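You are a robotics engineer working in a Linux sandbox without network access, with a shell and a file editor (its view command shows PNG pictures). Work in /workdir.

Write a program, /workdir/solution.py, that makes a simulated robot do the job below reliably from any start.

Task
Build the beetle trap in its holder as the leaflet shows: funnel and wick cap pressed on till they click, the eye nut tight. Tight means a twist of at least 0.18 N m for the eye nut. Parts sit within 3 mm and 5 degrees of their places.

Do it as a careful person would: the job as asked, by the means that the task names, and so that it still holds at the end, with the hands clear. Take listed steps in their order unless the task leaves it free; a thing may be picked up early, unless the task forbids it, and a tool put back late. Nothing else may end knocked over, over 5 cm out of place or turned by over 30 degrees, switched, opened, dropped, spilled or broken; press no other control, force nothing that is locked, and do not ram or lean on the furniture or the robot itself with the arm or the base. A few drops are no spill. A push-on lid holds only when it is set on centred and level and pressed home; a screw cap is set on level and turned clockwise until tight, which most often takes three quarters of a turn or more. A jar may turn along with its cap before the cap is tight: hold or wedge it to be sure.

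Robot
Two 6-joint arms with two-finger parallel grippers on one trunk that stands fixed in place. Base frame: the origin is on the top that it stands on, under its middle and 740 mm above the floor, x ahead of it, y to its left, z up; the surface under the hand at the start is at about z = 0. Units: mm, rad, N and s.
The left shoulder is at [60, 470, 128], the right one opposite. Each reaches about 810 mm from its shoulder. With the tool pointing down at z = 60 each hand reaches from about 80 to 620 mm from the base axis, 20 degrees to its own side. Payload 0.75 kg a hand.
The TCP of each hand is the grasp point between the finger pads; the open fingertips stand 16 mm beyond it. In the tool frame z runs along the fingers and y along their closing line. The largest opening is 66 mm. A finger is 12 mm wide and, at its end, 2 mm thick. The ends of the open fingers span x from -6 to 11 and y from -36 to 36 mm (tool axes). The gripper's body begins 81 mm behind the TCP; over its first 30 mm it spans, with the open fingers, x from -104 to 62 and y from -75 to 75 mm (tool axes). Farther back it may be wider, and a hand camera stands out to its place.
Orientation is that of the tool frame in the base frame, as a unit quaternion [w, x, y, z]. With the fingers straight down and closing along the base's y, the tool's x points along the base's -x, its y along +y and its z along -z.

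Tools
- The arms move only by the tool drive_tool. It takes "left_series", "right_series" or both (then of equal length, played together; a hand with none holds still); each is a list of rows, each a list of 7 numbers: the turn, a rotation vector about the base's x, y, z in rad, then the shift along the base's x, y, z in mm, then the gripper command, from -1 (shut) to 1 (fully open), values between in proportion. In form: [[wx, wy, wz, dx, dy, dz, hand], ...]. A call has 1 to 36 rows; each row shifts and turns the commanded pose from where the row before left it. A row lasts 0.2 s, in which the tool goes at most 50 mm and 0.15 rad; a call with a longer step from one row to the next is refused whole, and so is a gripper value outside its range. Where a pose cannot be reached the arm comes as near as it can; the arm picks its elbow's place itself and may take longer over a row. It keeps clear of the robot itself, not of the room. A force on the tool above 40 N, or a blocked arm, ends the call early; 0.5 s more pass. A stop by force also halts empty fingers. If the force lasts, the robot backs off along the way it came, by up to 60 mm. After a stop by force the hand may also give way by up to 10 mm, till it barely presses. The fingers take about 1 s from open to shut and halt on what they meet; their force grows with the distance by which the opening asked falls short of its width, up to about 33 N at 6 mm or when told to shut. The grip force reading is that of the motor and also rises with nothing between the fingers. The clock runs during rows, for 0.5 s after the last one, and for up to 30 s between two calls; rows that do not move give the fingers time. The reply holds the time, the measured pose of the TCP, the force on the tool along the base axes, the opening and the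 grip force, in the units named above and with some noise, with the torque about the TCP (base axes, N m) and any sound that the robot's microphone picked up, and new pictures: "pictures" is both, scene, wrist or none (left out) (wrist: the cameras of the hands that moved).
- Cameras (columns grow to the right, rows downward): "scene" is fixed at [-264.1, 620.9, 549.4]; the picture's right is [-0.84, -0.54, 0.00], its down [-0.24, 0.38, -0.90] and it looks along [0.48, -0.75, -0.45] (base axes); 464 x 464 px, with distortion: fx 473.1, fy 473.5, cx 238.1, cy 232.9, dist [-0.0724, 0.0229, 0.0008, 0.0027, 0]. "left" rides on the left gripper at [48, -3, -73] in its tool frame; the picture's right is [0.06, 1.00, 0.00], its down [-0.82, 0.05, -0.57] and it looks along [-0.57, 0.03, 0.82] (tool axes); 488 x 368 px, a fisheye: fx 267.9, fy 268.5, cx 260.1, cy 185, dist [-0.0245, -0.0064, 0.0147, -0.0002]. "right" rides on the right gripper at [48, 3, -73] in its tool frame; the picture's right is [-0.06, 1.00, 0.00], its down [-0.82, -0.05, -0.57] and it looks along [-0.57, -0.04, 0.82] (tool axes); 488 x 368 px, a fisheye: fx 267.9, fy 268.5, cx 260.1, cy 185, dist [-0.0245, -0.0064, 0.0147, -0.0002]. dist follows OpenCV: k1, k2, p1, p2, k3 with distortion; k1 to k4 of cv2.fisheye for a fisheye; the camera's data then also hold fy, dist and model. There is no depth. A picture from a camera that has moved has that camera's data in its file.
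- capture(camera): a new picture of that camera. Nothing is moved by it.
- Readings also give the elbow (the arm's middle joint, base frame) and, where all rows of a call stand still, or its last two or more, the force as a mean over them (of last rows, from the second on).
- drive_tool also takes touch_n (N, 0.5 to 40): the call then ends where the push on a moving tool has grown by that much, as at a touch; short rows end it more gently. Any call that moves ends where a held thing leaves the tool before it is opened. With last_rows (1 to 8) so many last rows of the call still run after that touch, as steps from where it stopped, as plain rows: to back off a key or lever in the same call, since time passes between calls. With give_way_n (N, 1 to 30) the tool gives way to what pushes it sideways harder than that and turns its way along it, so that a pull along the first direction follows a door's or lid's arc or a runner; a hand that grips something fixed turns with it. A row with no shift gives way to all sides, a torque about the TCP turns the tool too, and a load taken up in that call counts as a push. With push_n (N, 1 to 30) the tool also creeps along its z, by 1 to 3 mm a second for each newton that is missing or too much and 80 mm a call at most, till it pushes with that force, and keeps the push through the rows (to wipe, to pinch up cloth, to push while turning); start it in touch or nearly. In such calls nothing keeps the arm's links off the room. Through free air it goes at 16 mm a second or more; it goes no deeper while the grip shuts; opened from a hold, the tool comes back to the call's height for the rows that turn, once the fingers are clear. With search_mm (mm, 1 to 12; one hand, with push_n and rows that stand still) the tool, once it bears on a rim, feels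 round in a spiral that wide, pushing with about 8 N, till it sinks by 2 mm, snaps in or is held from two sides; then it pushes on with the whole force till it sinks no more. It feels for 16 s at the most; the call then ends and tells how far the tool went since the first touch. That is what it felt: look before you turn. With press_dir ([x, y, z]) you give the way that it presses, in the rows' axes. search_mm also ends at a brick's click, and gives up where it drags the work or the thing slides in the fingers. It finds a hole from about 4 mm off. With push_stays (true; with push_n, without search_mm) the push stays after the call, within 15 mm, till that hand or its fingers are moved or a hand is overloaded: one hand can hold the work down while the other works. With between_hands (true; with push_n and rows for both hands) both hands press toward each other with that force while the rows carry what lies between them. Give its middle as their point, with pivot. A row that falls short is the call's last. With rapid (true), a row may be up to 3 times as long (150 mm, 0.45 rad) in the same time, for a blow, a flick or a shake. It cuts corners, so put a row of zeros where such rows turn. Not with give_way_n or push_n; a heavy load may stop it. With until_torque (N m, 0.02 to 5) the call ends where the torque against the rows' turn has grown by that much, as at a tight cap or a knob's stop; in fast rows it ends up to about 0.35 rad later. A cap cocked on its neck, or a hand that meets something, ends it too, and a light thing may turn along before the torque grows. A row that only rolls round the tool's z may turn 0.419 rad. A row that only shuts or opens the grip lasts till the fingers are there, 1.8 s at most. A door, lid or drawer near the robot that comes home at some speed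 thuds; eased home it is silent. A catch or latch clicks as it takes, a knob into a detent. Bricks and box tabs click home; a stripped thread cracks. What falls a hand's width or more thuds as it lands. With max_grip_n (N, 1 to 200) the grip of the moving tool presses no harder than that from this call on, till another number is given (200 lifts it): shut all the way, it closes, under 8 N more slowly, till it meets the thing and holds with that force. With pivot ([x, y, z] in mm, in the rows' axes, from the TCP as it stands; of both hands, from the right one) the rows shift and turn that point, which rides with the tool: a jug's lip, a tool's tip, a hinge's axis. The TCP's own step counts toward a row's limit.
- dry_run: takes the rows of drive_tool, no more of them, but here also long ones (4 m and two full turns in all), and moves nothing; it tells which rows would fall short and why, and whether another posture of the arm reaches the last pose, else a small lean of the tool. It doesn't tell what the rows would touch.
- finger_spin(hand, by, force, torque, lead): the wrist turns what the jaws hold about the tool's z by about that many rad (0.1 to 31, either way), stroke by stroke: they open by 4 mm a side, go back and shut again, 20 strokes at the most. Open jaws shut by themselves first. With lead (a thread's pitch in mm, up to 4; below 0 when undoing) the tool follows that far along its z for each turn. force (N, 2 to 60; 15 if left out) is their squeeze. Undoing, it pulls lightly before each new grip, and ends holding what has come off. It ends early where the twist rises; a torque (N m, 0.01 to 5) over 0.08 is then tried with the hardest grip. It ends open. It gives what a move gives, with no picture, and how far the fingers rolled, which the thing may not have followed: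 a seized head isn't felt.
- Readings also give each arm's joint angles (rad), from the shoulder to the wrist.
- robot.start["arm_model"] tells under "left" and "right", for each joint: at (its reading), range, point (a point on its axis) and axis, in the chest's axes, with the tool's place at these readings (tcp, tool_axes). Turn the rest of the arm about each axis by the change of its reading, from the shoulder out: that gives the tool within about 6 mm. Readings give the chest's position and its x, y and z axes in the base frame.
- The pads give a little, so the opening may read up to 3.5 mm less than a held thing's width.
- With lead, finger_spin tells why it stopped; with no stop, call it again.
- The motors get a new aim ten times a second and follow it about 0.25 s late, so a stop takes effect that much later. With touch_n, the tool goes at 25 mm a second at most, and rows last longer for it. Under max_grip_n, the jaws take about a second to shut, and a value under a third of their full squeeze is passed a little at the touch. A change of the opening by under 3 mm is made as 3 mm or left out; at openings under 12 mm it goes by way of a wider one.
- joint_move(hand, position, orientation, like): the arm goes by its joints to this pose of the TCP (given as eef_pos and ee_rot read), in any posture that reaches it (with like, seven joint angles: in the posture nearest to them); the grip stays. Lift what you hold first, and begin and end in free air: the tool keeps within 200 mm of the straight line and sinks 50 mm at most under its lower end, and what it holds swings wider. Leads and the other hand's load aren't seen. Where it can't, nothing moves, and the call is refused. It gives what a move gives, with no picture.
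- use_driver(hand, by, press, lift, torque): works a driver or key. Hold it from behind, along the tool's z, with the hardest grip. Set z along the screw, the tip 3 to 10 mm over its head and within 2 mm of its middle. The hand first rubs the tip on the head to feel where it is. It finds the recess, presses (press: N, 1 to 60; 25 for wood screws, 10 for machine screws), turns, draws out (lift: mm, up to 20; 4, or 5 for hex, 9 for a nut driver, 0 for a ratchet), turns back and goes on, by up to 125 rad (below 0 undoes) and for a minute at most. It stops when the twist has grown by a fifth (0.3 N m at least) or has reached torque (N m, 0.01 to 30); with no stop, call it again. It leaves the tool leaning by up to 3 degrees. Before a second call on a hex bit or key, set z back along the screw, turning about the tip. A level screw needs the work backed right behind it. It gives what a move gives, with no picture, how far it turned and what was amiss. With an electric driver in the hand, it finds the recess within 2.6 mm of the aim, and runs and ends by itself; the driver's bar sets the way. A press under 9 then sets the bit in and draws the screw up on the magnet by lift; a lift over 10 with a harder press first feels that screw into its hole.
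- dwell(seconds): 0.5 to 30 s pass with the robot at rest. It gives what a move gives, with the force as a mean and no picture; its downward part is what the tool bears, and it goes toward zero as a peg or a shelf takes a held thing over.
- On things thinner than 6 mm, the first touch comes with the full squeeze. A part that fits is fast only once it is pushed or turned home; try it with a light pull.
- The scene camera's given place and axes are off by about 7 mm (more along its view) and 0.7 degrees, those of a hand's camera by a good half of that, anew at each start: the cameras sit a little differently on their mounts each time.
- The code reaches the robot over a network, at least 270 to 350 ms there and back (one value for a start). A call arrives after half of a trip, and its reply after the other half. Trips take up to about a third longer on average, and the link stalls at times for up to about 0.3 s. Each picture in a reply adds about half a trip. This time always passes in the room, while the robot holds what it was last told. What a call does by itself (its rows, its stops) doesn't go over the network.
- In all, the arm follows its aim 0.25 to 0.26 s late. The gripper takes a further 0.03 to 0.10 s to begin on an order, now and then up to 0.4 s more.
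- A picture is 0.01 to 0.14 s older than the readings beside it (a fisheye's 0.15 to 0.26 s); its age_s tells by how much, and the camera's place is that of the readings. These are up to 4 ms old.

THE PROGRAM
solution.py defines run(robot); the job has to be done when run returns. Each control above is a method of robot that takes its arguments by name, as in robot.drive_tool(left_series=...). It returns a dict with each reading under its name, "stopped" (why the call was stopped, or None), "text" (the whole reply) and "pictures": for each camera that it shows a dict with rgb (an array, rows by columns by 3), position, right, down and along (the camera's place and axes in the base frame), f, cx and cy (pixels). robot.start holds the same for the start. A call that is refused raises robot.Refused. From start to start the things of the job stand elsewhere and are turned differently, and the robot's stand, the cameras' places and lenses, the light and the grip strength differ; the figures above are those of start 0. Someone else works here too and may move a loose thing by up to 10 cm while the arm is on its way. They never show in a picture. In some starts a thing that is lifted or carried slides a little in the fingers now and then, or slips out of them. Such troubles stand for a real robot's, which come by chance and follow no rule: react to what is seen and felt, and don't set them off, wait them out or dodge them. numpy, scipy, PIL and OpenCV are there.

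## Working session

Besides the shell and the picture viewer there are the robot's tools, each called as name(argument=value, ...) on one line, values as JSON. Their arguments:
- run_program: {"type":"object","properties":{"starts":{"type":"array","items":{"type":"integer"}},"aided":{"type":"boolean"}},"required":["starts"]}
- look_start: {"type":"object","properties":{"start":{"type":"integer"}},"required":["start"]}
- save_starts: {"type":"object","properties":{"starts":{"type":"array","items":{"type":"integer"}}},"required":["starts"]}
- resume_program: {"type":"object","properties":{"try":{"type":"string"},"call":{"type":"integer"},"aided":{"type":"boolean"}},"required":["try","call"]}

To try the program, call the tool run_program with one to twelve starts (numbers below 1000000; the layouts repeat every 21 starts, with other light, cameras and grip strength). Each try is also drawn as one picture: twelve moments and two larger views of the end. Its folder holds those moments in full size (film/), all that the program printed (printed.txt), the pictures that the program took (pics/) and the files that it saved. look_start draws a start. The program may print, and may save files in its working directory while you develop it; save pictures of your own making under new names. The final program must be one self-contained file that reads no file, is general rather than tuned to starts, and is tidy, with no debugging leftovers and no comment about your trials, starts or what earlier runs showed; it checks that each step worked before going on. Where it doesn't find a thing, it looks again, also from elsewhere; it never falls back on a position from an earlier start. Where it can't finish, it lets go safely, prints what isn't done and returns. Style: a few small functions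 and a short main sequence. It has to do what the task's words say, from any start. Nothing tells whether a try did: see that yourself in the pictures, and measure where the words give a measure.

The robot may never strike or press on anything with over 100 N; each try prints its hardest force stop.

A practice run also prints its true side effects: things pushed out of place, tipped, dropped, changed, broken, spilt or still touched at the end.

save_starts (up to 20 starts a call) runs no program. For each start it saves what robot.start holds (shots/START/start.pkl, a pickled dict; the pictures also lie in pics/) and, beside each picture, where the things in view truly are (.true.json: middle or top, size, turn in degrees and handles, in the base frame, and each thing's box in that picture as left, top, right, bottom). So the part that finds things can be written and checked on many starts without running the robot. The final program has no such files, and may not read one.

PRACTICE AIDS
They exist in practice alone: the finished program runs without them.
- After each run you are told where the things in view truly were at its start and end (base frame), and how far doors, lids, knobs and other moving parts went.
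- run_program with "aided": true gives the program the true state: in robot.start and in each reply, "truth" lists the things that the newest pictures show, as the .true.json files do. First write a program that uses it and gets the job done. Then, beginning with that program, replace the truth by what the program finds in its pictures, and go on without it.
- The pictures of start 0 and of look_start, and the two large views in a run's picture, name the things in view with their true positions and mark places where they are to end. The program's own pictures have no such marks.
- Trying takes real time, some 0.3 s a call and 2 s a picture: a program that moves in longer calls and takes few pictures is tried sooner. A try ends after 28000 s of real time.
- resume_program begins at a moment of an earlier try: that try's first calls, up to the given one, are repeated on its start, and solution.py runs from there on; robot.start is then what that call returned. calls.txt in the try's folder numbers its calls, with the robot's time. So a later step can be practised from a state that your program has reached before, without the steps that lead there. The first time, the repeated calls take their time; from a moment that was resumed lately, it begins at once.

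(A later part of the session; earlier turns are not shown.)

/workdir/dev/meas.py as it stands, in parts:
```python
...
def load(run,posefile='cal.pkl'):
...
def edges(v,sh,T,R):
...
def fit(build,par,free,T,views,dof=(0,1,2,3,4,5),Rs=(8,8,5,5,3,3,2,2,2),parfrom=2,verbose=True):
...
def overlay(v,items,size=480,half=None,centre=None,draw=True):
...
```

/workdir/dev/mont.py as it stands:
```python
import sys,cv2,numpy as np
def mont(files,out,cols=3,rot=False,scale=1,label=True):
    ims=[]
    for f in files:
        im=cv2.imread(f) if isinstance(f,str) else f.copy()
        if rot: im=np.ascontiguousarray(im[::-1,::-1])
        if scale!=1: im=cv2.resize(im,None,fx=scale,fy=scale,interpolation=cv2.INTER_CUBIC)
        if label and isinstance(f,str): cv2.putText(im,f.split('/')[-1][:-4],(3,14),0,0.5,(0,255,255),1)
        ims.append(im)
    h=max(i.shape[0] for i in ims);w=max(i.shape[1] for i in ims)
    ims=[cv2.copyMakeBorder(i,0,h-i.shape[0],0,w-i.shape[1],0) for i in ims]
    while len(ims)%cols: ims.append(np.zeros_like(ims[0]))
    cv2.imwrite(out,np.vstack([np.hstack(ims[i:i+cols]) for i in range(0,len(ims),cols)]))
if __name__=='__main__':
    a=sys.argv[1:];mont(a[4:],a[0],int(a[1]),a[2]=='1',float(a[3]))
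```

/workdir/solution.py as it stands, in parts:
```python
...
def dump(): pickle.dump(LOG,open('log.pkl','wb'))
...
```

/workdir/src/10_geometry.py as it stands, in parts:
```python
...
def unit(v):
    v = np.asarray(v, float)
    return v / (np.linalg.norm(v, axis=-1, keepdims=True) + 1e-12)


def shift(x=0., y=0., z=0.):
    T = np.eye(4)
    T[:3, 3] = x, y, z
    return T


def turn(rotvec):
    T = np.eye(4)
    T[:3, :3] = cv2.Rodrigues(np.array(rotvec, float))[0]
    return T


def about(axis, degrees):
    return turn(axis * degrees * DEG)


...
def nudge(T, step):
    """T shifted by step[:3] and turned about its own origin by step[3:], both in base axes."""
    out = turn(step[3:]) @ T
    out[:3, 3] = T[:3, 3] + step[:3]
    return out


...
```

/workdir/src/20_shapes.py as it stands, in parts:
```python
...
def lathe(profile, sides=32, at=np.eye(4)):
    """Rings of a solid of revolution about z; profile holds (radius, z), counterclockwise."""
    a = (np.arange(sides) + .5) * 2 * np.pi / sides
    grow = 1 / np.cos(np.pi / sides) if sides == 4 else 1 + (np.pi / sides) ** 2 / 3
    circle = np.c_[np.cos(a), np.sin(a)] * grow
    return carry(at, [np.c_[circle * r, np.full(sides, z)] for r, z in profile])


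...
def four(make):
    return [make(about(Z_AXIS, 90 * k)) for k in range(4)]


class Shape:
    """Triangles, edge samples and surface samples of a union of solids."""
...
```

View /workdir/m.png

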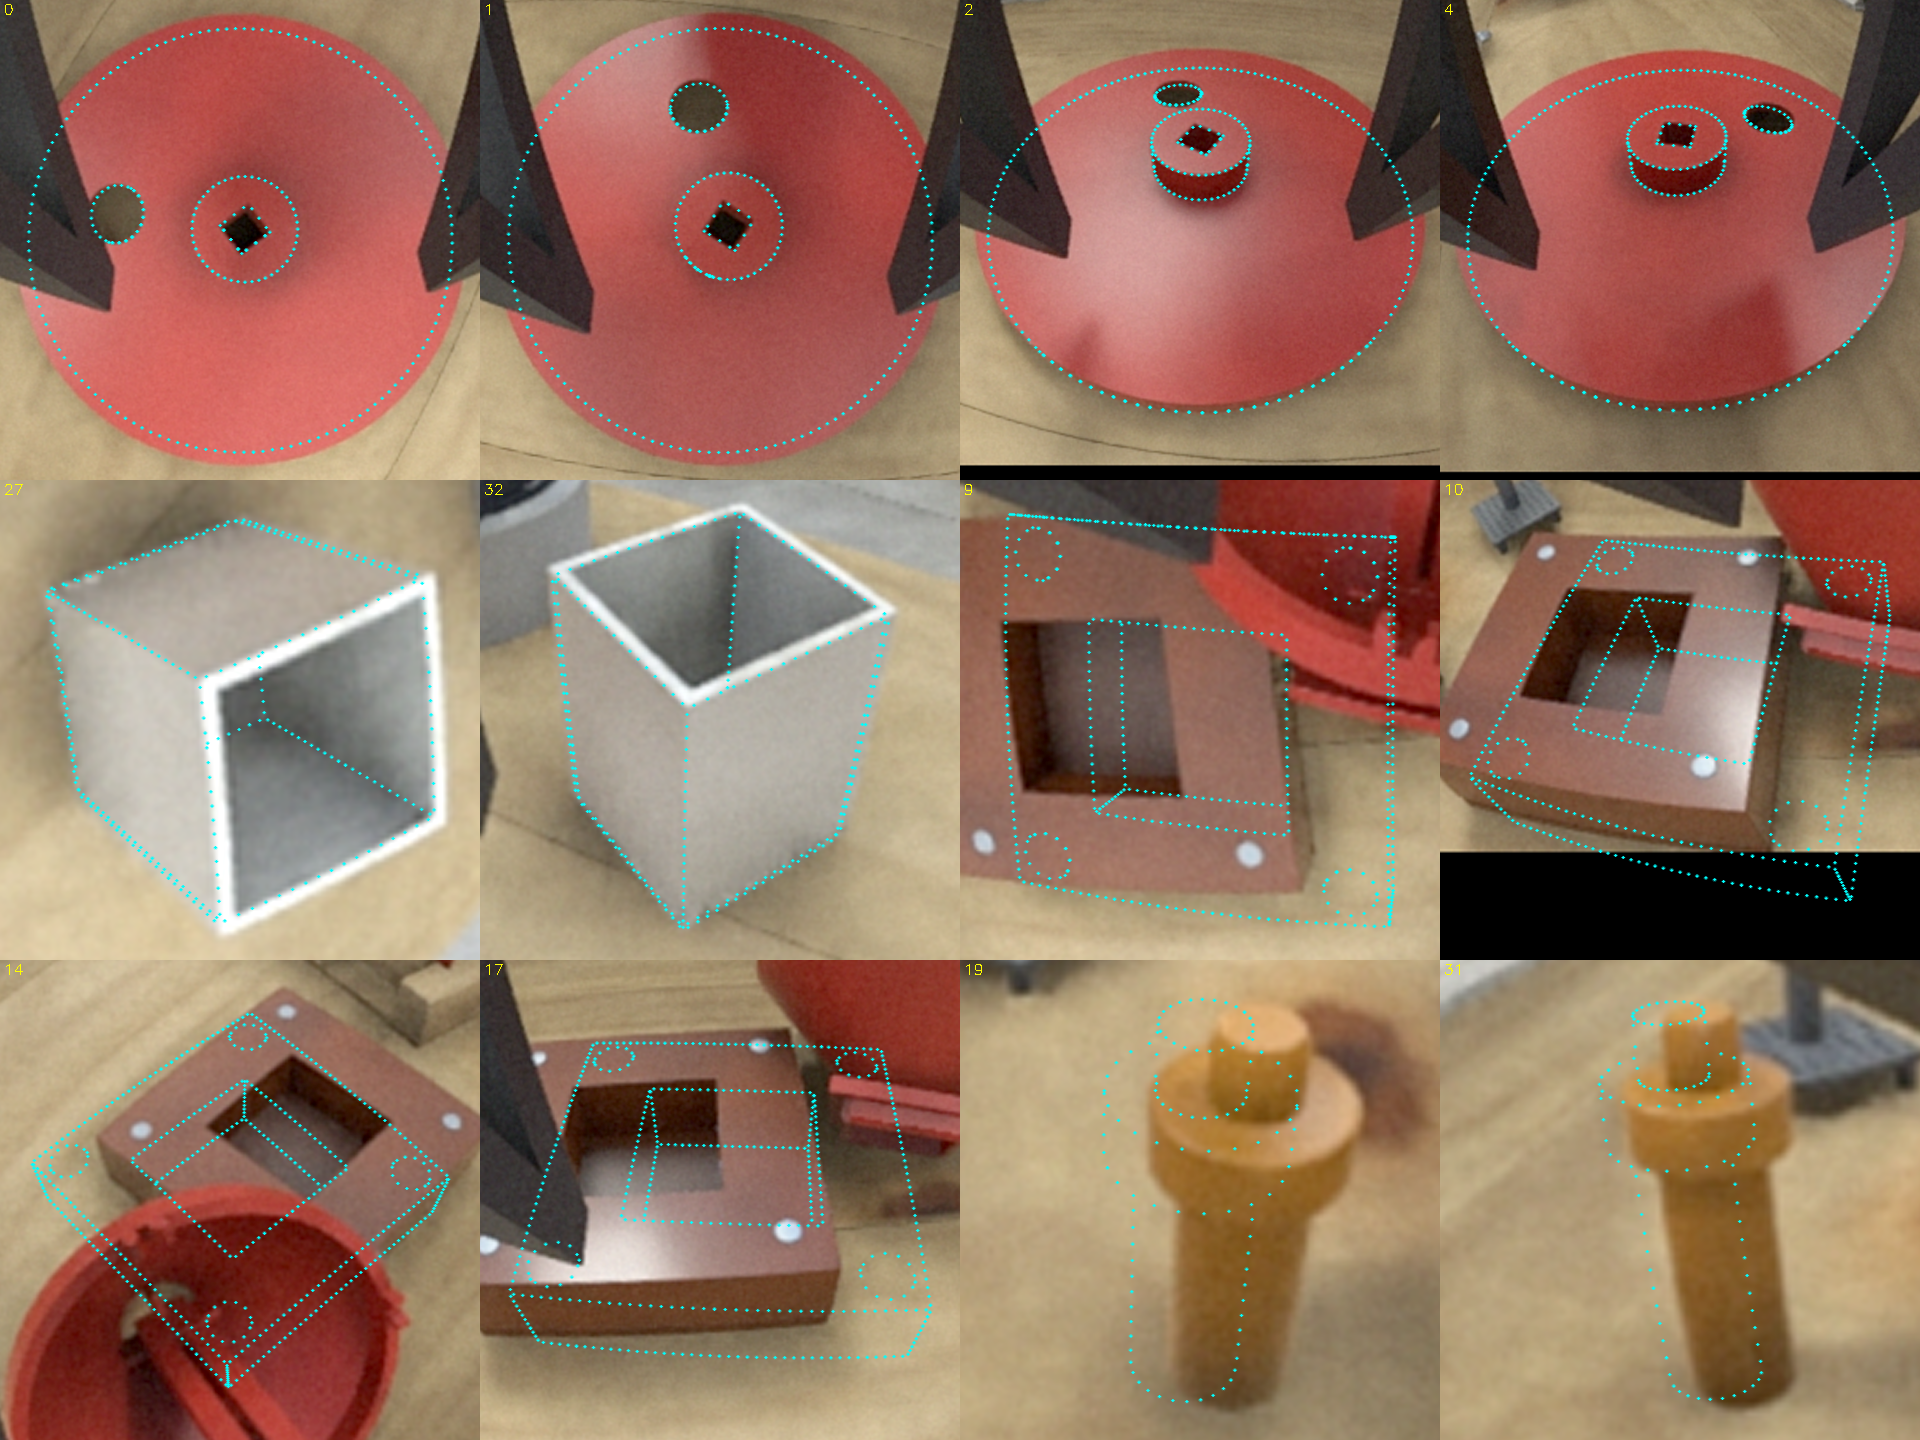

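```bash
cd /workdir; cat >> dev/meas.py <<'E'
def quality(sh,T,views):
    a=b=0
    for v in views:
        k,uv,n,d,w=edges(v,sh,T,2);a+=(w*np.exp(-d**2)).sum();b+=sh.share[k].sum()
    return a/(b+1)
def multi(build,par,T,views,dof,sp,n=20,Rs=(10,8,6,4,3,2)):
    rng=np.random.default_rng(0);sh=Shape(build(**par));best=[]
    for i in range(n):
        e=np.zeros(6);e[list(dof)]=rng.normal(size=len(dof))*np.array(sp)*(i>0);_,T2=fit(build,par,[],nudge(T,e),views,dof,Rs,verbose=False);best.append((quality(sh,T2,views),i,T2))
    best.sort(reverse=True);print('multi',[round(float(b[0]),2) for b in best[:6]]);return best[0][2]
E
cat > dev/m1.py <<'E'
exec(open('/workdir/dev/meas.py').read())
W=load('005_start0');ims=[]
def show(b,par,T,idx): ims.extend(overlay(W[i],[(Shape(b(**par)),T)],400) for i in idx)
def do(b,par,T,idx,dof,sp,sh,Rs=(4,4,4,3,3,2,2,2),fixed=()):
    print(b.__name__);V=[W[i] for i in idx];T=multi(b,par,T,V,dof,sp);par,T=fit(b,par,[k for k in par if k not in fixed],T,V,dof,Rs,0);show(b,par,T,sh);return par,T
def roof(R,e,h,r,H,sq,hx,hy,hr,hz):
    return [lathe([(0,0),(R,0),(R,e),(r,h),(r,H),(0,H)],48),rod(sq,H,H+.05,4),rod(hr,0,.05,24,shift(hx,hy,hz)@turn(unit([-hy,hx,0])*np.arctan((h-e)/(R-r))))]
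def jar(a,b,H):return [lathe([(0,0),(a,0),(a,H),(b,H),(b,3),(0,3)],4)]
def holder(a,b,H,d,s,sr):return [lathe([(0,0),(a,0),(a,H),(b,H),(b,d),(0,d)],4)]+four(lambda Q:rod(sr,H,H+.3,12,Q@shift(s,s)))
def vial(r,R,z0,z1,n,H):return [lathe([(0,0),(r,0),(r,z0),(R,z0),(R,z1),(n,z1),(n,H),(0,H)],24)]
def strainer(a,z0,z1,r,H,f,fw):return [rod(a,z0,z1,4),rod(r,z1,H,16)]+four(lambda Q:rod(fw,0,z0,4,Q@shift(f,f)))
def cap(R,h,r,H):return [lathe([(0,0),(R,0),(R,h),(r,h),(r,H),(0,H)],24)]
if __name__=='__main__':
  do(roof,dict(R=78.5,e=7,h=12,r=16,H=24,sq=5.3,hx=30,hy=-30,hr=9.5,hz=11),shift(357,-418,0)@about(Z_AXIS,64),(0,1,2,3,4,8,10),(0,1,5),(1,1,.01),(0,2,4),fixed=['hx'])
  do(jar,dict(a=27,b=24,H=75),shift(59,135,0)@about(Z_AXIS,152),(23,24,27,28,32,33),(0,1,5),(2,2,.03),(27,32),Rs=(2,2,2,2))
  do(holder,dict(a=60,b=28,H=32,d=6,s=48,sr=3.5),shift(280,-42,0),(9,10,12,14,16,17),(0,1,5),(6,6,.05),(9,10,17))
  do(vial,dict(r=8,R=13,z0=42,z1=50,n=6,H=60),shift(360,201,0),(18,19,20,22,26,31),(0,1),(2,2),(19,31))
  do(strainer,dict(a=22.5,z0=8,z1=11,r=4,H=58,f=18,fw=2),shift(396,70,0)@about(Z_AXIS,140),(18,19,21,22,23,24),(0,1,5),(2,2,.03),(19,21,22))
  do(cap,dict(R=11,h=14,r=3,H=19),shift(197,-330,0),(6,9,10,12,13,15,17),(0,1),(2,2),(6,17))
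  mont(ims,'m.png',5)
E
time python3 dev/m1.py
```

```text
roof
multi [0.43, 0.43, 0.43, 0.43, 0.43, 0.43]
pos [ 357.46 -417.38    0.  ] zyz 63.54772428507812 med 0.19 inl 0.57
   R=78.81(0.04), e=11.66(0.08), h=12.20(0.21), r=15.72(0.06), H=23.42(0.12), sq=5.17(0.08), hy=-29.88(0.22), hr=9.56(0.09), hz=11.82(0.20)
jar
multi [0.63, 0.63, 0.63, 0.63, 0.63, 0.63]
pos [ 56.59 133.95   0.  ] zyz 152.0932632183941 med 0.23 inl 0.53
   a=26.84(0.04), b=23.55(0.06), H=74.33(0.07)
holder
multi [0.47, 0.46, 0.46, 0.46, 0.46, 0.46]
pos [284.65 -38.67   0.  ] zyz 0.2518022793826634 med 0.21 inl 0.5
   a=59.74(0.05), b=27.56(0.06), H=35.66(0.08), d=8.50(0.24), s=46.24(0.13), sr=3.44(0.13)
vial
multi [0.62, 0.62, 0.62, 0.62, 0.62, 0.62]
pos [357.51 202.3    0.  ] zyz 0.0 med 0.4 inl 0.32
   r=7.85(0.13), R=12.78(0.07), z0=40.76(0.28), z1=49.45(0.15), n=5.15(0.11), H=60.01(0.18)
strainer
multi [0.63, 0.63, 0.63, 0.63, 0.63, 0.63]
pos [393.75  71.19   0.  ] zyz 140.31393058243575 med 0.31 inl 0.46
   a=22.37(0.06), z0=10.21(0.19), z1=10.39(0.15), r=4.67(0.06), H=57.59(0.19), f=17.69(0.13), fw=2.34(0.13)
cap
multi [0.76, 0.76, 0.76, 0.76, 0.76, 0.76]
pos [ 197.86 -329.29    0.  ] zyz 0.0 med 0.12 inl 0.42
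   R=10.80(0.07), h=14.59(0.18), r=2.67(0.17), H=18.74(0.46)
real	0m9.854s
user	0m9.863s
sys	0m0.147s
```

View /workdir/m.png

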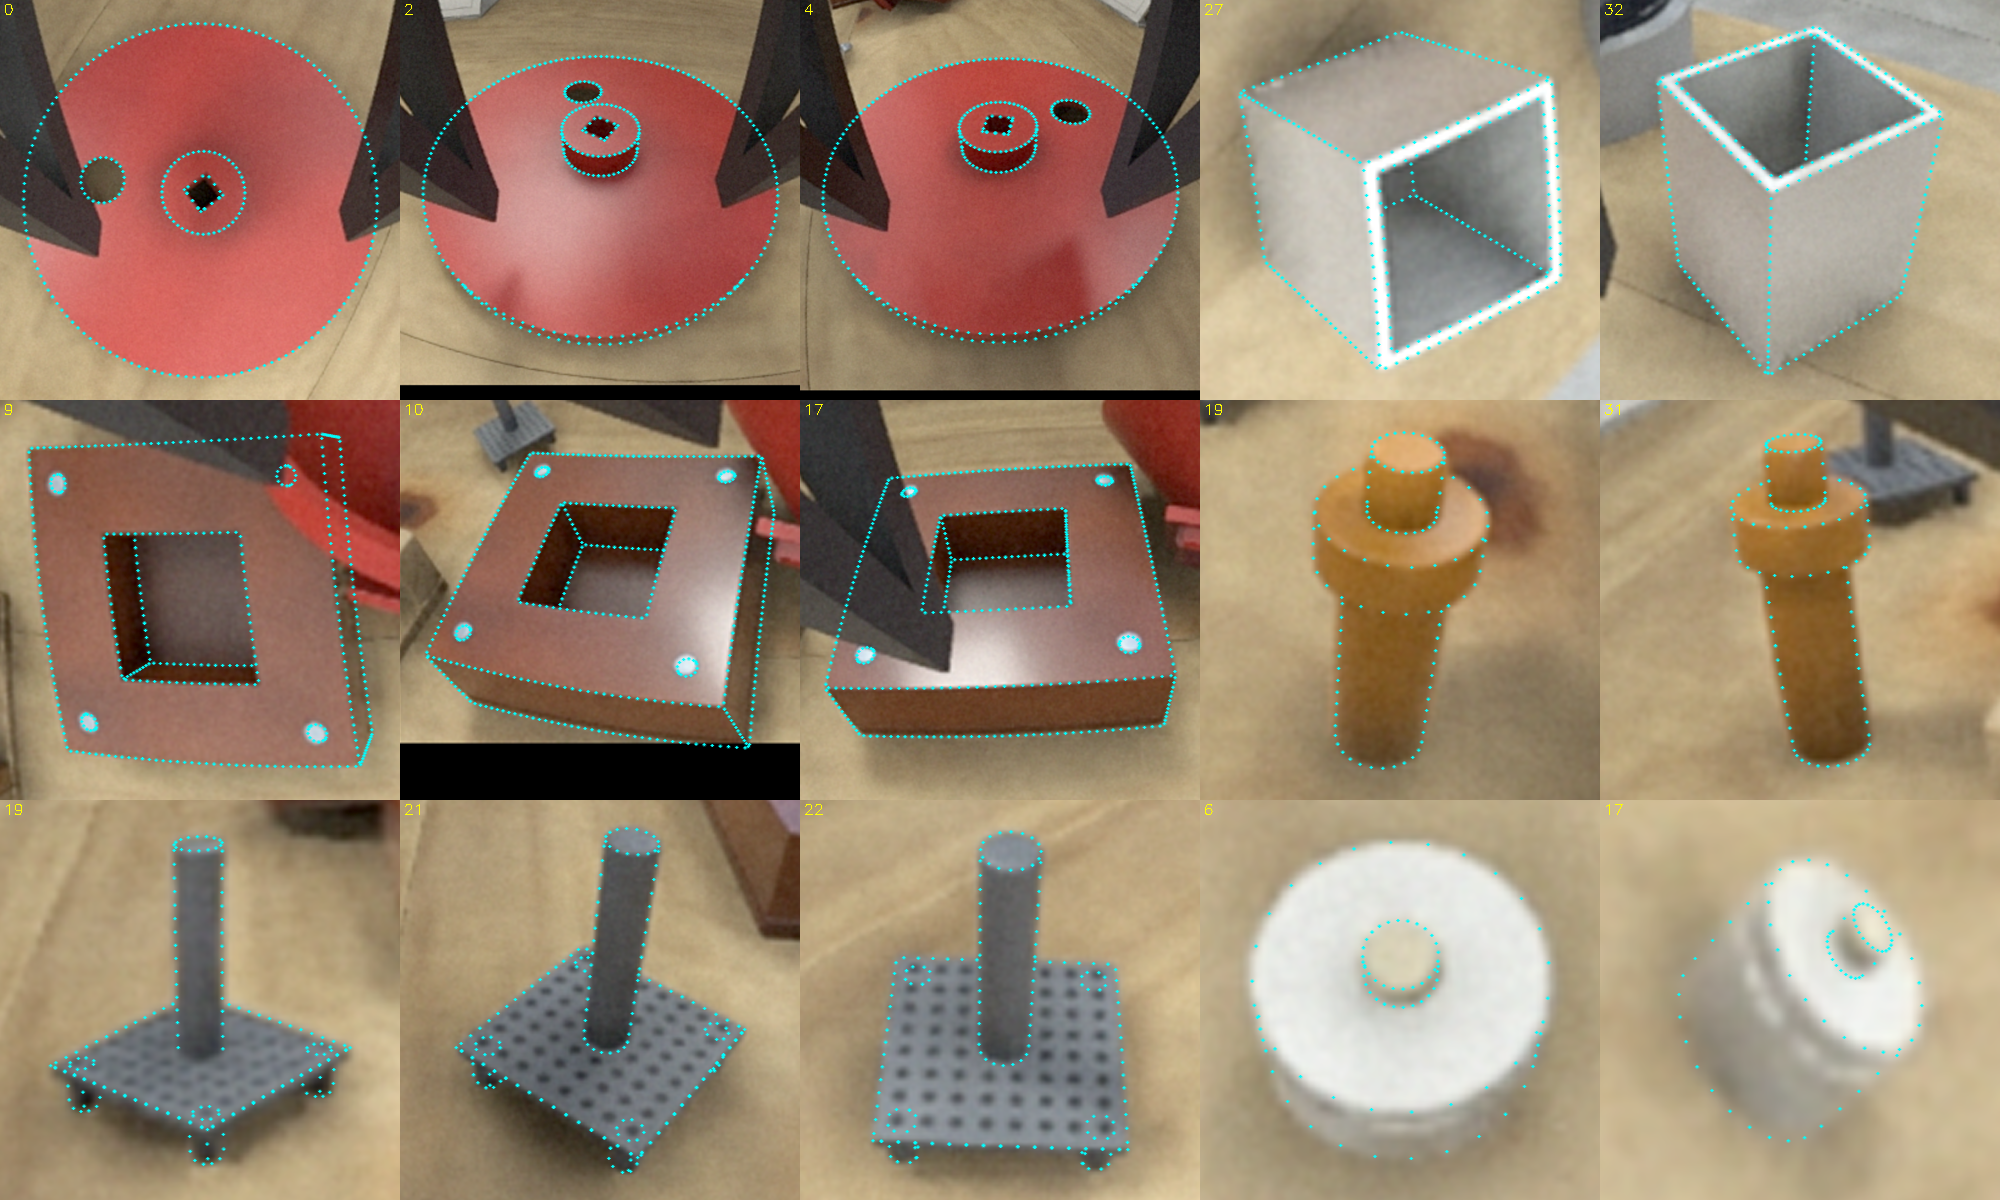

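```bash
cd /workdir; cat > dev/m2.py <<'E'
exec(open('/workdir/dev/m1.py').read().rsplit("\nif __name__",1)[0])
def funnel(pl=23.5,z1=7,fl=28,z2=12,r0=24,R=65,z3=50,z4=60,Ri=61,z5=51,po=10,g=2,zp=165,te=5,zt=178,st=3,H=198,f0=60,f1=68,fz=68,fg=2,fw=5):
    return [lathe([(pl-2,0),(pl,0),(pl,z1),(fl,z1),(fl,z2),(pl-2,z2),(pl-2,0)],4),
      lathe([(r0,z2),(R,z3),(R,z4),(Ri,z4),(Ri,z5),(r0-3,z2+1),(r0,z2)],48),
      rod(te,22,zt,4),rod(st,zt,H,12)]+four(lambda Q:box(g,po,g,po,22,zp,Q))+four(lambda Q:box(f0,f1,fg,fw,z4,fz,Q))+four(lambda Q:box(f0,f1,-fw,-fg,z4,fz,Q))
def nut(r=10,h=19,R=14.5,t=3,zc=33.5,hr=3):
    a=np.arange(13)*np.pi/6
    return [lathe([(hr,5),(hr,0),(r,0),(r,h),(0,h)],24),lathe(np.c_[R+t*np.cos(a),t*np.sin(a)],24,shift(0,0,zc)@about(X_AXIS,90))]
import inspect
dfl=lambda f:{k:v.default for k,v in inspect.signature(f).parameters.items()}
if __name__=='__main__':
  T=shift(367,-160,77)@about(Z_AXIS,-8)@about(Y_AXIS,54)@shift(0,0,-99)
  idx=(8,9,10,11,12,13,14,15,16,17,6,7)
  par=dfl(funnel);V=[W[i] for i in idx];T=multi(funnel,par,T,V,range(6),(3,3,3,.1,.1,.1),8)
  par,T=fit(funnel,par,[k for k in par if k not in('H',)],T,V,range(6),(6,6,6,5,5,4,4,4,3,3,2,2),0)
  ims+=[overlay(W[i],[(Shape(funnel(**par)),T)],600) for i in(16,11,17,13,14)]
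  T=shift(261,-269,8)@about(Z_AXIS,-174)@about(X_AXIS,104)@shift(0,0,-25.5)
  V=[W[i] for i in(5,6,7,9,10,12,13,17)];par=dfl(nut);T=multi(nut,par,T,V,range(6),(2,2,1,.05,.05,.05),12)
  par,T=fit(nut,par,[k for k in par if k not in('zc',)],T,V,range(6),(3,3,3,2,2,2),0)
  ims.append(np.vstack([np.hstack([overlay(W[i],[(Shape(nut(**par)),T)],300) for i in r]) for r in((5,6),(7,10))]))
  mont(ims,'m.png',3)
E
time python3 dev/m2.py
```

```text
multi [0.27, 0.27, 0.26, 0.25, 0.25, 0.23]
pos [ 290.23 -135.25   18.69] zyz [-17.34  54.13   0.88] med 0.33 inl 0.43
   pl=20.88(0.19), z1=8.57(0.14), fl=28.60(0.12), z2=14.45(0.13), r0=19.63(0.14), R=67.74(0.04), z3=60.06(0.13), z4=72.23(0.12), Ri=62.64(0.05), z5=61.02(0.15), po=10.29(0.03), g=1.87(0.04), zp=167.90(0.16), te=4.73(0.10), zt=179.71(0.22), st=0.82(0.14), f0=62.74(0.30), f1=67.83(0.31), fz=72.26(0.20), fg=0.09(0.26), fw=3.18(0.25)
multi [0.62, 0.62, 0.62, 0.61, 0.6, 0.6]
pos [ 263.46 -292.42   14.22] zyz [ 97.94 104.96  86.12] med 0.37 inl 0.34
   r=9.75(0.09), h=18.40(0.22), R=13.83(0.12), t=2.71(0.09), hr=2.81(0.25)
real	0m9.027s
user	0m16.373s
sys	0m0.086s
```

View /workdir/m.png

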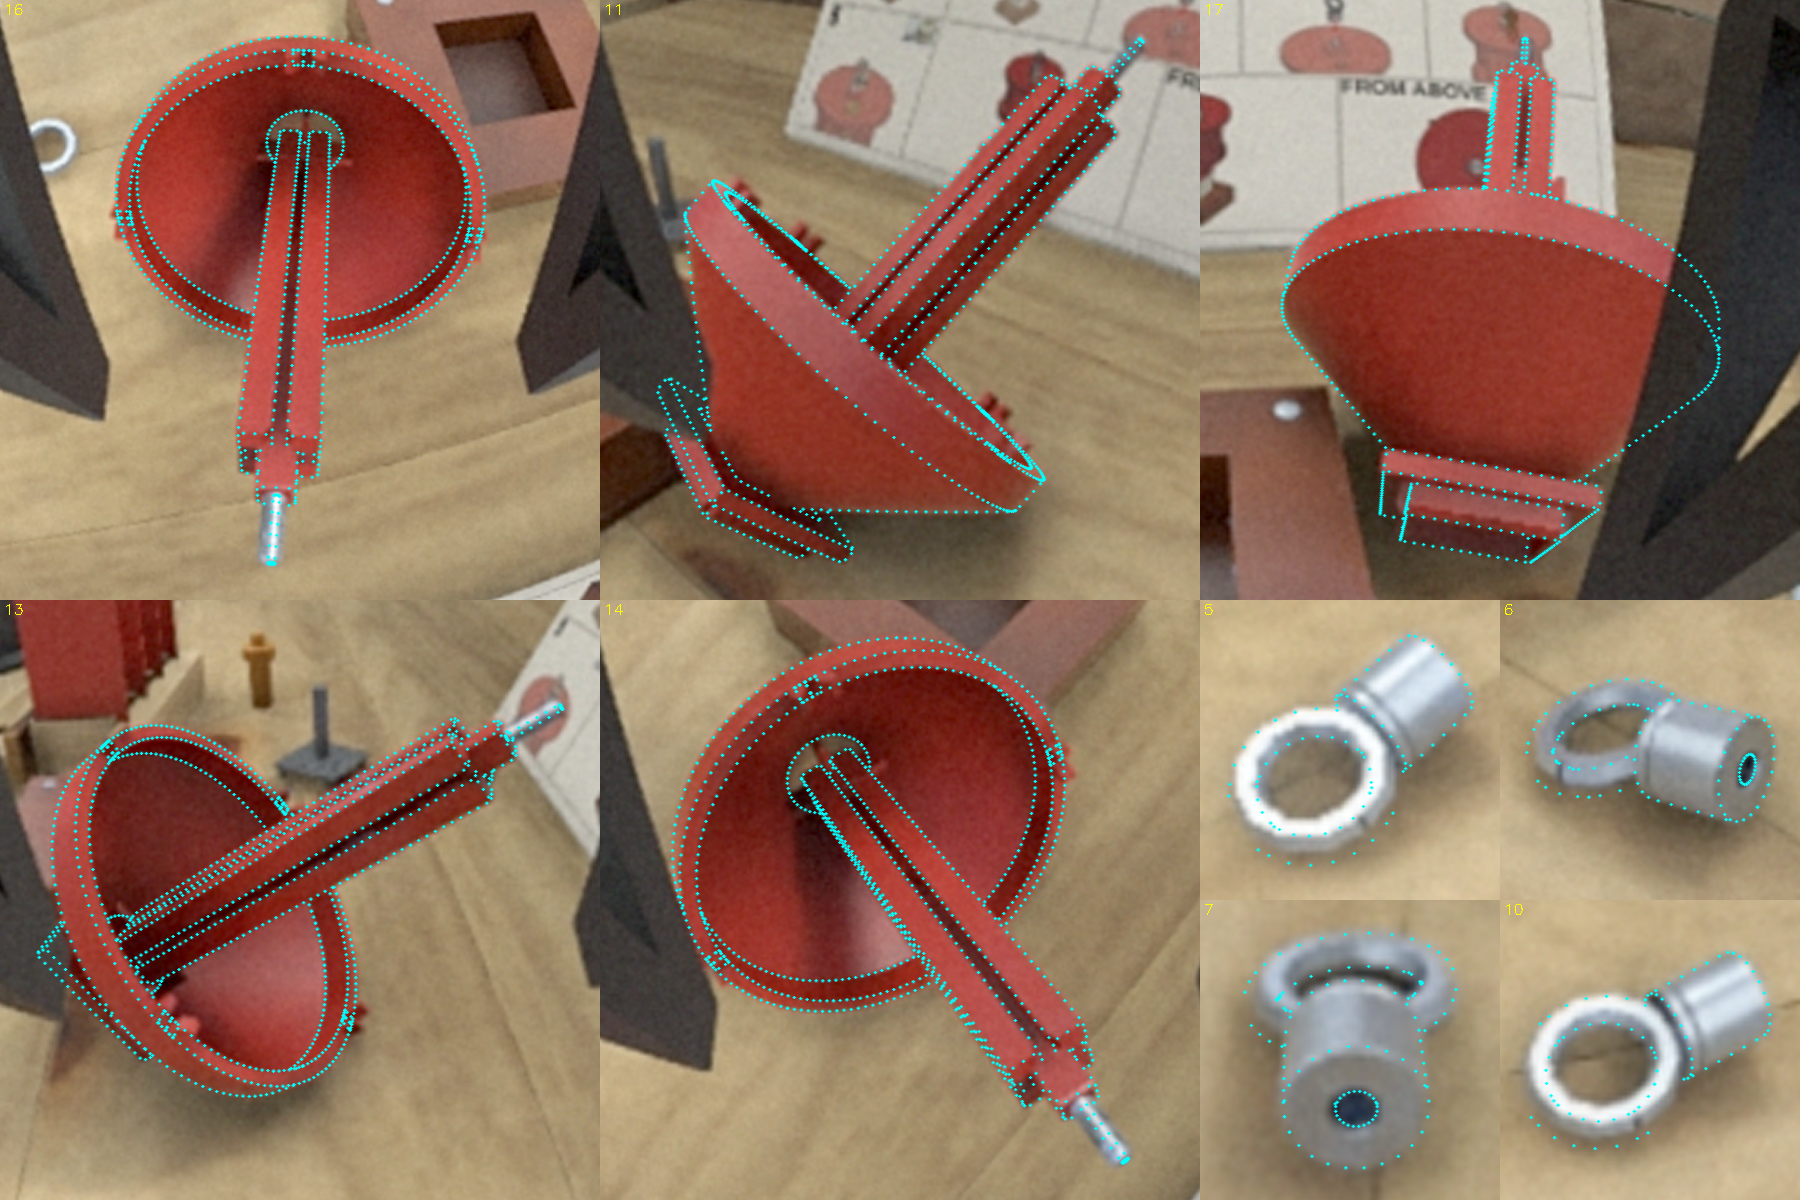

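```bash
cd /workdir; cat > src/00_head.py <<'E'
import itertools

import cv2
import numpy as np
from scipy.spatial.transform import Rotation


E
cat > src/30_kinematics.py <<'E'

# ---------------------------------------------------------------- the arms' geometry

JOINTS = [0, 1, 3, 4, 5, 6]
UPPER_ARM, FOREARM, HAND = np.array([59.5, 0., 300.]), 300., 200.
LOWEST = np.array([-2.95, -1.7, .24, -2.95, .2, -2.95])
HIGHEST = np.array([2.95, 1.18, 3.05, 2.95, 2.13, 2.95])
FLANGE = about(Y_AXIS, 90)


def links(shoulder, q):
    """Poses of the upper arm, the forearm, the wrist and the tool."""
    upper = shift(*shoulder) @ turn([0, 0, q[0]]) @ turn([0, q[1], 0])
    fore = upper @ shift(*UPPER_ARM) @ turn([0, q[2] - np.pi / 2, 0])
    wrist = fore @ shift(FOREARM) @ turn([q[3], 0, 0]) @ turn([0, q[4], 0])
    return upper, fore, wrist, wrist @ turn([q[5], 0, 0]) @ shift(HAND) @ FLANGE


def joints_for(shoulder, tool):
    """Elbow-up joint angles for a tool pose; the arm is stretched towards it if it is too far."""
    w = tool[:3, 3] - HAND * tool[:3, 2] - shoulder
    a, d = np.linalg.norm(UPPER_ARM), np.linalg.norm(w)
    heading, rise = np.arctan2(w[1], w[0]), np.arctan2(w[2], np.hypot(w[0], w[1]))
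    up = rise + np.arccos(np.clip((a * a + d * d - FOREARM ** 2) / (2 * a * d), -1, 1))
    out = rise - np.arccos(np.clip((FOREARM ** 2 + d * d - a * a) / (2 * FOREARM * d), -1, 1))
    lean = np.arctan2(UPPER_ARM[2], UPPER_ARM[0]) - up
    M = turn([0, out, 0]) @ turn([0, 0, -heading]) @ tool @ FLANGE.T
    return np.array([heading, lean, np.pi / 2 - lean - out, np.arctan2(M[1, 0], -M[2, 0]),
                     np.arccos(np.clip(M[0, 0], -1, 1)), np.arctan2(M[0, 1], M[0, 2])])


def jacobian(shoulder, q, point):
    """Shift of the point and turn of the tool for each joint's turn."""
    upper, fore, wrist, _ = links(shoulder, q)
    axes = np.array([Z_AXIS, upper[:3, 1], fore[:3, 1], fore[:3, 0], wrist[:3, 1], wrist[:3, 0]])
    pivots = np.array([T[:3, 3] for T in (upper, upper, fore, wrist, wrist, wrist)])
    return np.r_[np.cross(axes, point - pivots).T, axes.T]


def read_pose(reply, side):
    T = shift(*reply[side + "_eef_pos"])
    T[:3, :3] = Rotation.from_quat(np.roll(reply[side + "_ee_rot"], -1)).as_matrix()
    return T

E
cat > dev/x1.py <<'E'
import pickle
np.set_printoptions(precision=2,suppress=True,linewidth=170)
DOWN=np.diag([-1.,1,-1,1])
class A:
    def __init__(s,robot,side):
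        s.r=robot;s.side=side;s.sh=np.array([60,470 if side=='left' else -470,128.]);s.last=robot.start
        s.aim=s.q();s.D=[]
    def q(s):return joints_for(s.sh,read_pose(s.last,s.side))
    def rows(s,qs,tag='',**k):
        T=[links(s.sh,q)[3] for q in [s.aim]+list(qs)]
        rows=[[float(x) for x in np.r_[g[3:],g[:3],1]] for a,b in zip(T,T[1:]) for g in [gap(a,b)]]
        s.last=s.r.drive_tool(**{s.side+'_series':rows},**k);s.aim=qs[-1].copy()
        s.D.append((tag,s.aim.copy(),s.q(),s.last[s.side+'_wrist_force'],s.last[s.side+'_torque']))
    def to(s,q,n=None,tag='',hold=0):
        n=n or int(np.abs(q-s.aim).max()/.05)+1
        s.rows([s.aim+(q-s.aim)*(k+1)/n for k in range(n)]+[q]*hold,tag)
def run(robot):
    a=A(robot,'right');L=A(robot,'left');L.to(joints_for(L.sh,shift(330,450,280)@DOWN))
    for P in((285,-40,280),(250,-400,250)):
        q=joints_for(a.sh,shift(*P)@DOWN);a.to(q,tag='go')
        for d in(1,-1,1,-1):a.to(q+d*.04,3,'big')
        a.to(q,3,'big')
        for k in range(14):a.to(a.aim+.001,1,'tiny')
        for k in range(5):a.to(a.aim+.004,8,'slow')
        for k in range(5):a.to(a.aim+.004,1,'fast',2)
        f=np.array([4,17,7,4,6,5])*1e-3
        for k in range(6):
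            a.to(q+(-1)**k*.03,2,'away')
            a.rows([q+f*amp*(-1)**i for i,amp in enumerate([2.5,2.2,2,1.8,1.6,1.4,1.2,1,.8,0])],'dither')
    pickle.dump(a.D,open('d.pkl','wb'))
E
cat src/00* src/10* src/30* dev/x1.py > solution.py
```

```text
(no output)
```

run_program(starts=[0,3], aided=true)

```text
start 0: the program crashed; ended at 56 s after 35 calls; force stops 0; side effects: none; picture: runs/007_start0/film.png
truly, at the start (base frame, mm): catch jar middle [63.0, 135.0, 38.0], turned 152.0 degrees; drain strainer middle [400.0, 70.0, 29.0], turned 140.0 degrees; trap fin middle [269.0, 228.0, 70.0], turned -9.0 degrees; trap fin middle [261.0, 183.0, 70.0], turned -9.0 degrees; trap fin middle [254.0, 139.0, 70.0], turned -9.0 degrees; trap fin middle [247.0, 94.0, 70.0], turned -9.0 degrees; trap roof middle [361.0, -419.0, 12.0], turned 63.0 degrees; lure vial middle [365.0, 201.0, 30.0], turned -74.0 degrees; trap funnel middle [372.0, -161.0, 77.0], turned 162.0 degrees; eye nut middle [265.0, -270.0, 8.0], turned -174.0 degrees; wick cap middle [201.0, -330.0, 10.0], turned -147.0 degrees; fin rack middle [234.0, 165.0, 22.0], turned -99.0 degrees; trap leaflet middle [624.0, -81.0, 133.0], turned -90.0 degrees
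truly, at the end (base frame, mm): catch jar middle [63.0, 135.0, 38.0], turned 152.0 degrees; drain strainer middle [400.0, 70.0, 29.0], turned 140.0 degrees; trap fin middle [269.0, 228.0, 70.0], turned -9.0 degrees; trap fin middle [261.0, 183.0, 70.0], turned -9.0 degrees; trap fin middle [254.0, 139.0, 70.0], turned -9.0 degrees; trap fin middle [247.0, 94.0, 70.0], turned -9.0 degrees; trap roof middle [361.0, -419.0, 12.0], turned 63.0 degrees; lure vial middle [365.0, 201.0, 30.0], turned -74.0 degrees; trap funnel middle [372.0, -161.0, 77.0], turned 162.0 degrees; eye nut middle [265.0, -270.0, 8.0], turned -174.0 degrees; wick cap middle [201.0, -330.0, 10.0], turned -147.0 degrees; fin rack middle [234.0, 165.0, 22.0], turned -99.0 degrees; trap leaflet middle [624.0, -81.0, 133.0], turned -90.0 degrees
Traceback (most recent call last):
  File "solution.py", line 170, in run
    a.rows([q+f*amp*(-1)**i for i,amp in enumerate([2.5,2.2,2,1.8,1.6,1.4,1.2,1,.8,0])],'dither')
    ~~~~~~^^^^^^^^^^^^^^^^^^^^^^^^^^^^^^^^^^^^^^^^^^^^^^^^^^^^^^^^^^^^^^^^^^^^^^^^^^^^^^^^^^^^^^^
  File "solution.py", line 153, in rows
    s.last=s.r.drive_tool(**{s.side+'_series':rows},**k);s.aim=qs[-1].copy()
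           ~~~~~~~~~~~~~~^^^^^^^^^^^^^^^^^^^^^^^^^^^^^^^
Refused: row 1 steps farther than a row can; nothing moved

start 3: the program crashed; ended at 58 s after 35 calls; force stops 0; side effects: none; picture: runs/007_start3/film.png
truly, at the start (base frame, mm): catch jar middle [138.0, 282.0, 38.0], turned 58.0 degrees; drain strainer middle [403.0, 235.0, 29.0], turned 92.0 degrees; trap fin middle [308.0, 230.0, 70.0], turned -3.0 degrees; trap fin middle [306.0, 185.0, 70.0], turned -3.0 degrees; trap fin middle [304.0, 140.0, 70.0], turned -3.0 degrees; trap fin middle [302.0, 95.0, 70.0], turned -3.0 degrees; trap roof middle [288.0, -394.0, 12.0], turned 100.0 degrees; lure vial middle [372.0, 0.0, 30.0], turned -58.0 degrees; trap funnel middle [152.0, -46.0, 77.0], turned 151.0 degrees; eye nut middle [408.0, -200.0, 8.0], turned 133.0 degrees; wick cap middle [152.0, -349.0, 10.0], turned 2.0 degrees; fin rack middle [281.0, 163.0, 22.0], turned -93.0 degrees; trap leaflet middle [576.0, 77.0, 133.0], turned -91.0 degrees
truly, at the end (base frame, mm): catch jar middle [138.0, 282.0, 38.0], turned 58.0 degrees; drain strainer middle [403.0, 235.0, 29.0], turned 92.0 degrees; trap fin middle [308.0, 230.0, 70.0], turned -3.0 degrees; trap fin middle [306.0, 185.0, 70.0], turned -3.0 degrees; trap fin middle [304.0, 140.0, 70.0], turned -3.0 degrees; trap fin middle [302.0, 95.0, 70.0], turned -3.0 degrees; trap roof middle [288.0, -394.0, 12.0], turned 100.0 degrees; lure vial middle [372.0, 0.0, 30.0], turned -58.0 degrees; trap funnel middle [152.0, -46.0, 77.0], turned 151.0 degrees; eye nut middle [408.0, -200.0, 8.0], turned 133.0 degrees; wick cap middle [152.0, -349.0, 10.0], turned 2.0 degrees; fin rack middle [281.0, 163.0, 22.0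], turned -93.0 degrees; trap leaflet middle [576.0, 77.0, 133.0], turned -91.0 degrees
Traceback (most recent call last):
  File "solution.py", line 170, in run
    a.rows([q+f*amp*(-1)**i for i,amp in enumerate([2.5,2.2,2,1.8,1.6,1.4,1.2,1,.8,0])],'dither')
    ~~~~~~^^^^^^^^^^^^^^^^^^^^^^^^^^^^^^^^^^^^^^^^^^^^^^^^^^^^^^^^^^^^^^^^^^^^^^^^^^^^^^^^^^^^^^^
  File "solution.py", line 153, in rows
    s.last=s.r.drive_tool(**{s.side+'_series':rows},**k);s.aim=qs[-1].copy()
           ~~~~~~~~~~~~~~^^^^^^^^^^^^^^^^^^^^^^^^^^^^^^^
Refused: row 1 steps farther than a row can; nothing moved
```

```bash
cd /workdir; python3 - <<'E'
s=open('dev/x1.py').read()
s=s.replace("f=np.array([4,17,7,4,6,5])*1e-3","f=np.array([4,17,-7,4,-6,5])*1e-3").replace("a.to(q+(-1)**k*.03,2,'away')","a.to(q+(-1)**k*.02,2,'away')").replace("[2.5,2.2,2,1.8,1.6,1.4,1.2,1,.8,0]","[0,2,1.8,1.6,1.4,1.3,1.2,1.1,1,.9,0]")
open('dev/x1.py','w').write(s)
E
cat src/00* src/10* src/30* dev/x1.py > solution.py
```

```text
(no output)
```

run_program(starts=[3], aided=true)

```text
start 3: the program ran to its end; ended at 153 s after 85 calls; force stops 0; side effects: none; picture: runs/008_start3/film.png
truly, at the start (base frame, mm): catch jar middle [138.0, 282.0, 38.0], turned 58.0 degrees; drain strainer middle [403.0, 235.0, 29.0], turned 92.0 degrees; trap fin middle [308.0, 230.0, 70.0], turned -3.0 degrees; trap fin middle [306.0, 185.0, 70.0], turned -3.0 degrees; trap fin middle [304.0, 140.0, 70.0], turned -3.0 degrees; trap fin middle [302.0, 95.0, 70.0], turned -3.0 degrees; trap roof middle [288.0, -394.0, 12.0], turned 100.0 degrees; lure vial middle [372.0, 0.0, 30.0], turned -58.0 degrees; trap funnel middle [152.0, -46.0, 77.0], turned 151.0 degrees; eye nut middle [408.0,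 -200.0, 8.0], turned 133.0 degrees; wick cap middle [152.0, -349.0, 10.0], turned 2.0 degrees; fin rack middle [281.0, 163.0, 22.0], turned -93.0 degrees; trap leaflet middle [576.0, 77.0, 133.0], turned -91.0 degrees
truly, at the end (base frame, mm): catch jar middle [138.0, 282.0, 38.0], turned 58.0 degrees; drain strainer middle [403.0, 235.0, 29.0], turned 92.0 degrees; trap fin middle [308.0, 230.0, 70.0], turned -3.0 degrees; trap fin middle [306.0, 185.0, 70.0], turned -3.0 degrees; trap fin middle [304.0, 140.0, 70.0], turned -3.0 degrees; trap fin middle [302.0, 95.0, 70.0], turned -3.0 degrees; trap roof middle [288.0, -394.0, 12.0], turned 100.0 degrees; lure vial middle [372.0, 0.0, 30.0], turned -58.0 degrees; trap funnel middle [152.0, -46.0, 77.0], turned 151.0 degrees; eye nut middle [408.0, -200.0, 8.0], turned 133.0 degrees; wick cap middle [152.0, -349.0, 10.0], turned 2.0 degrees; fin rack middle [281.0, 163.0, 22.0], turned -93.0 degrees
```

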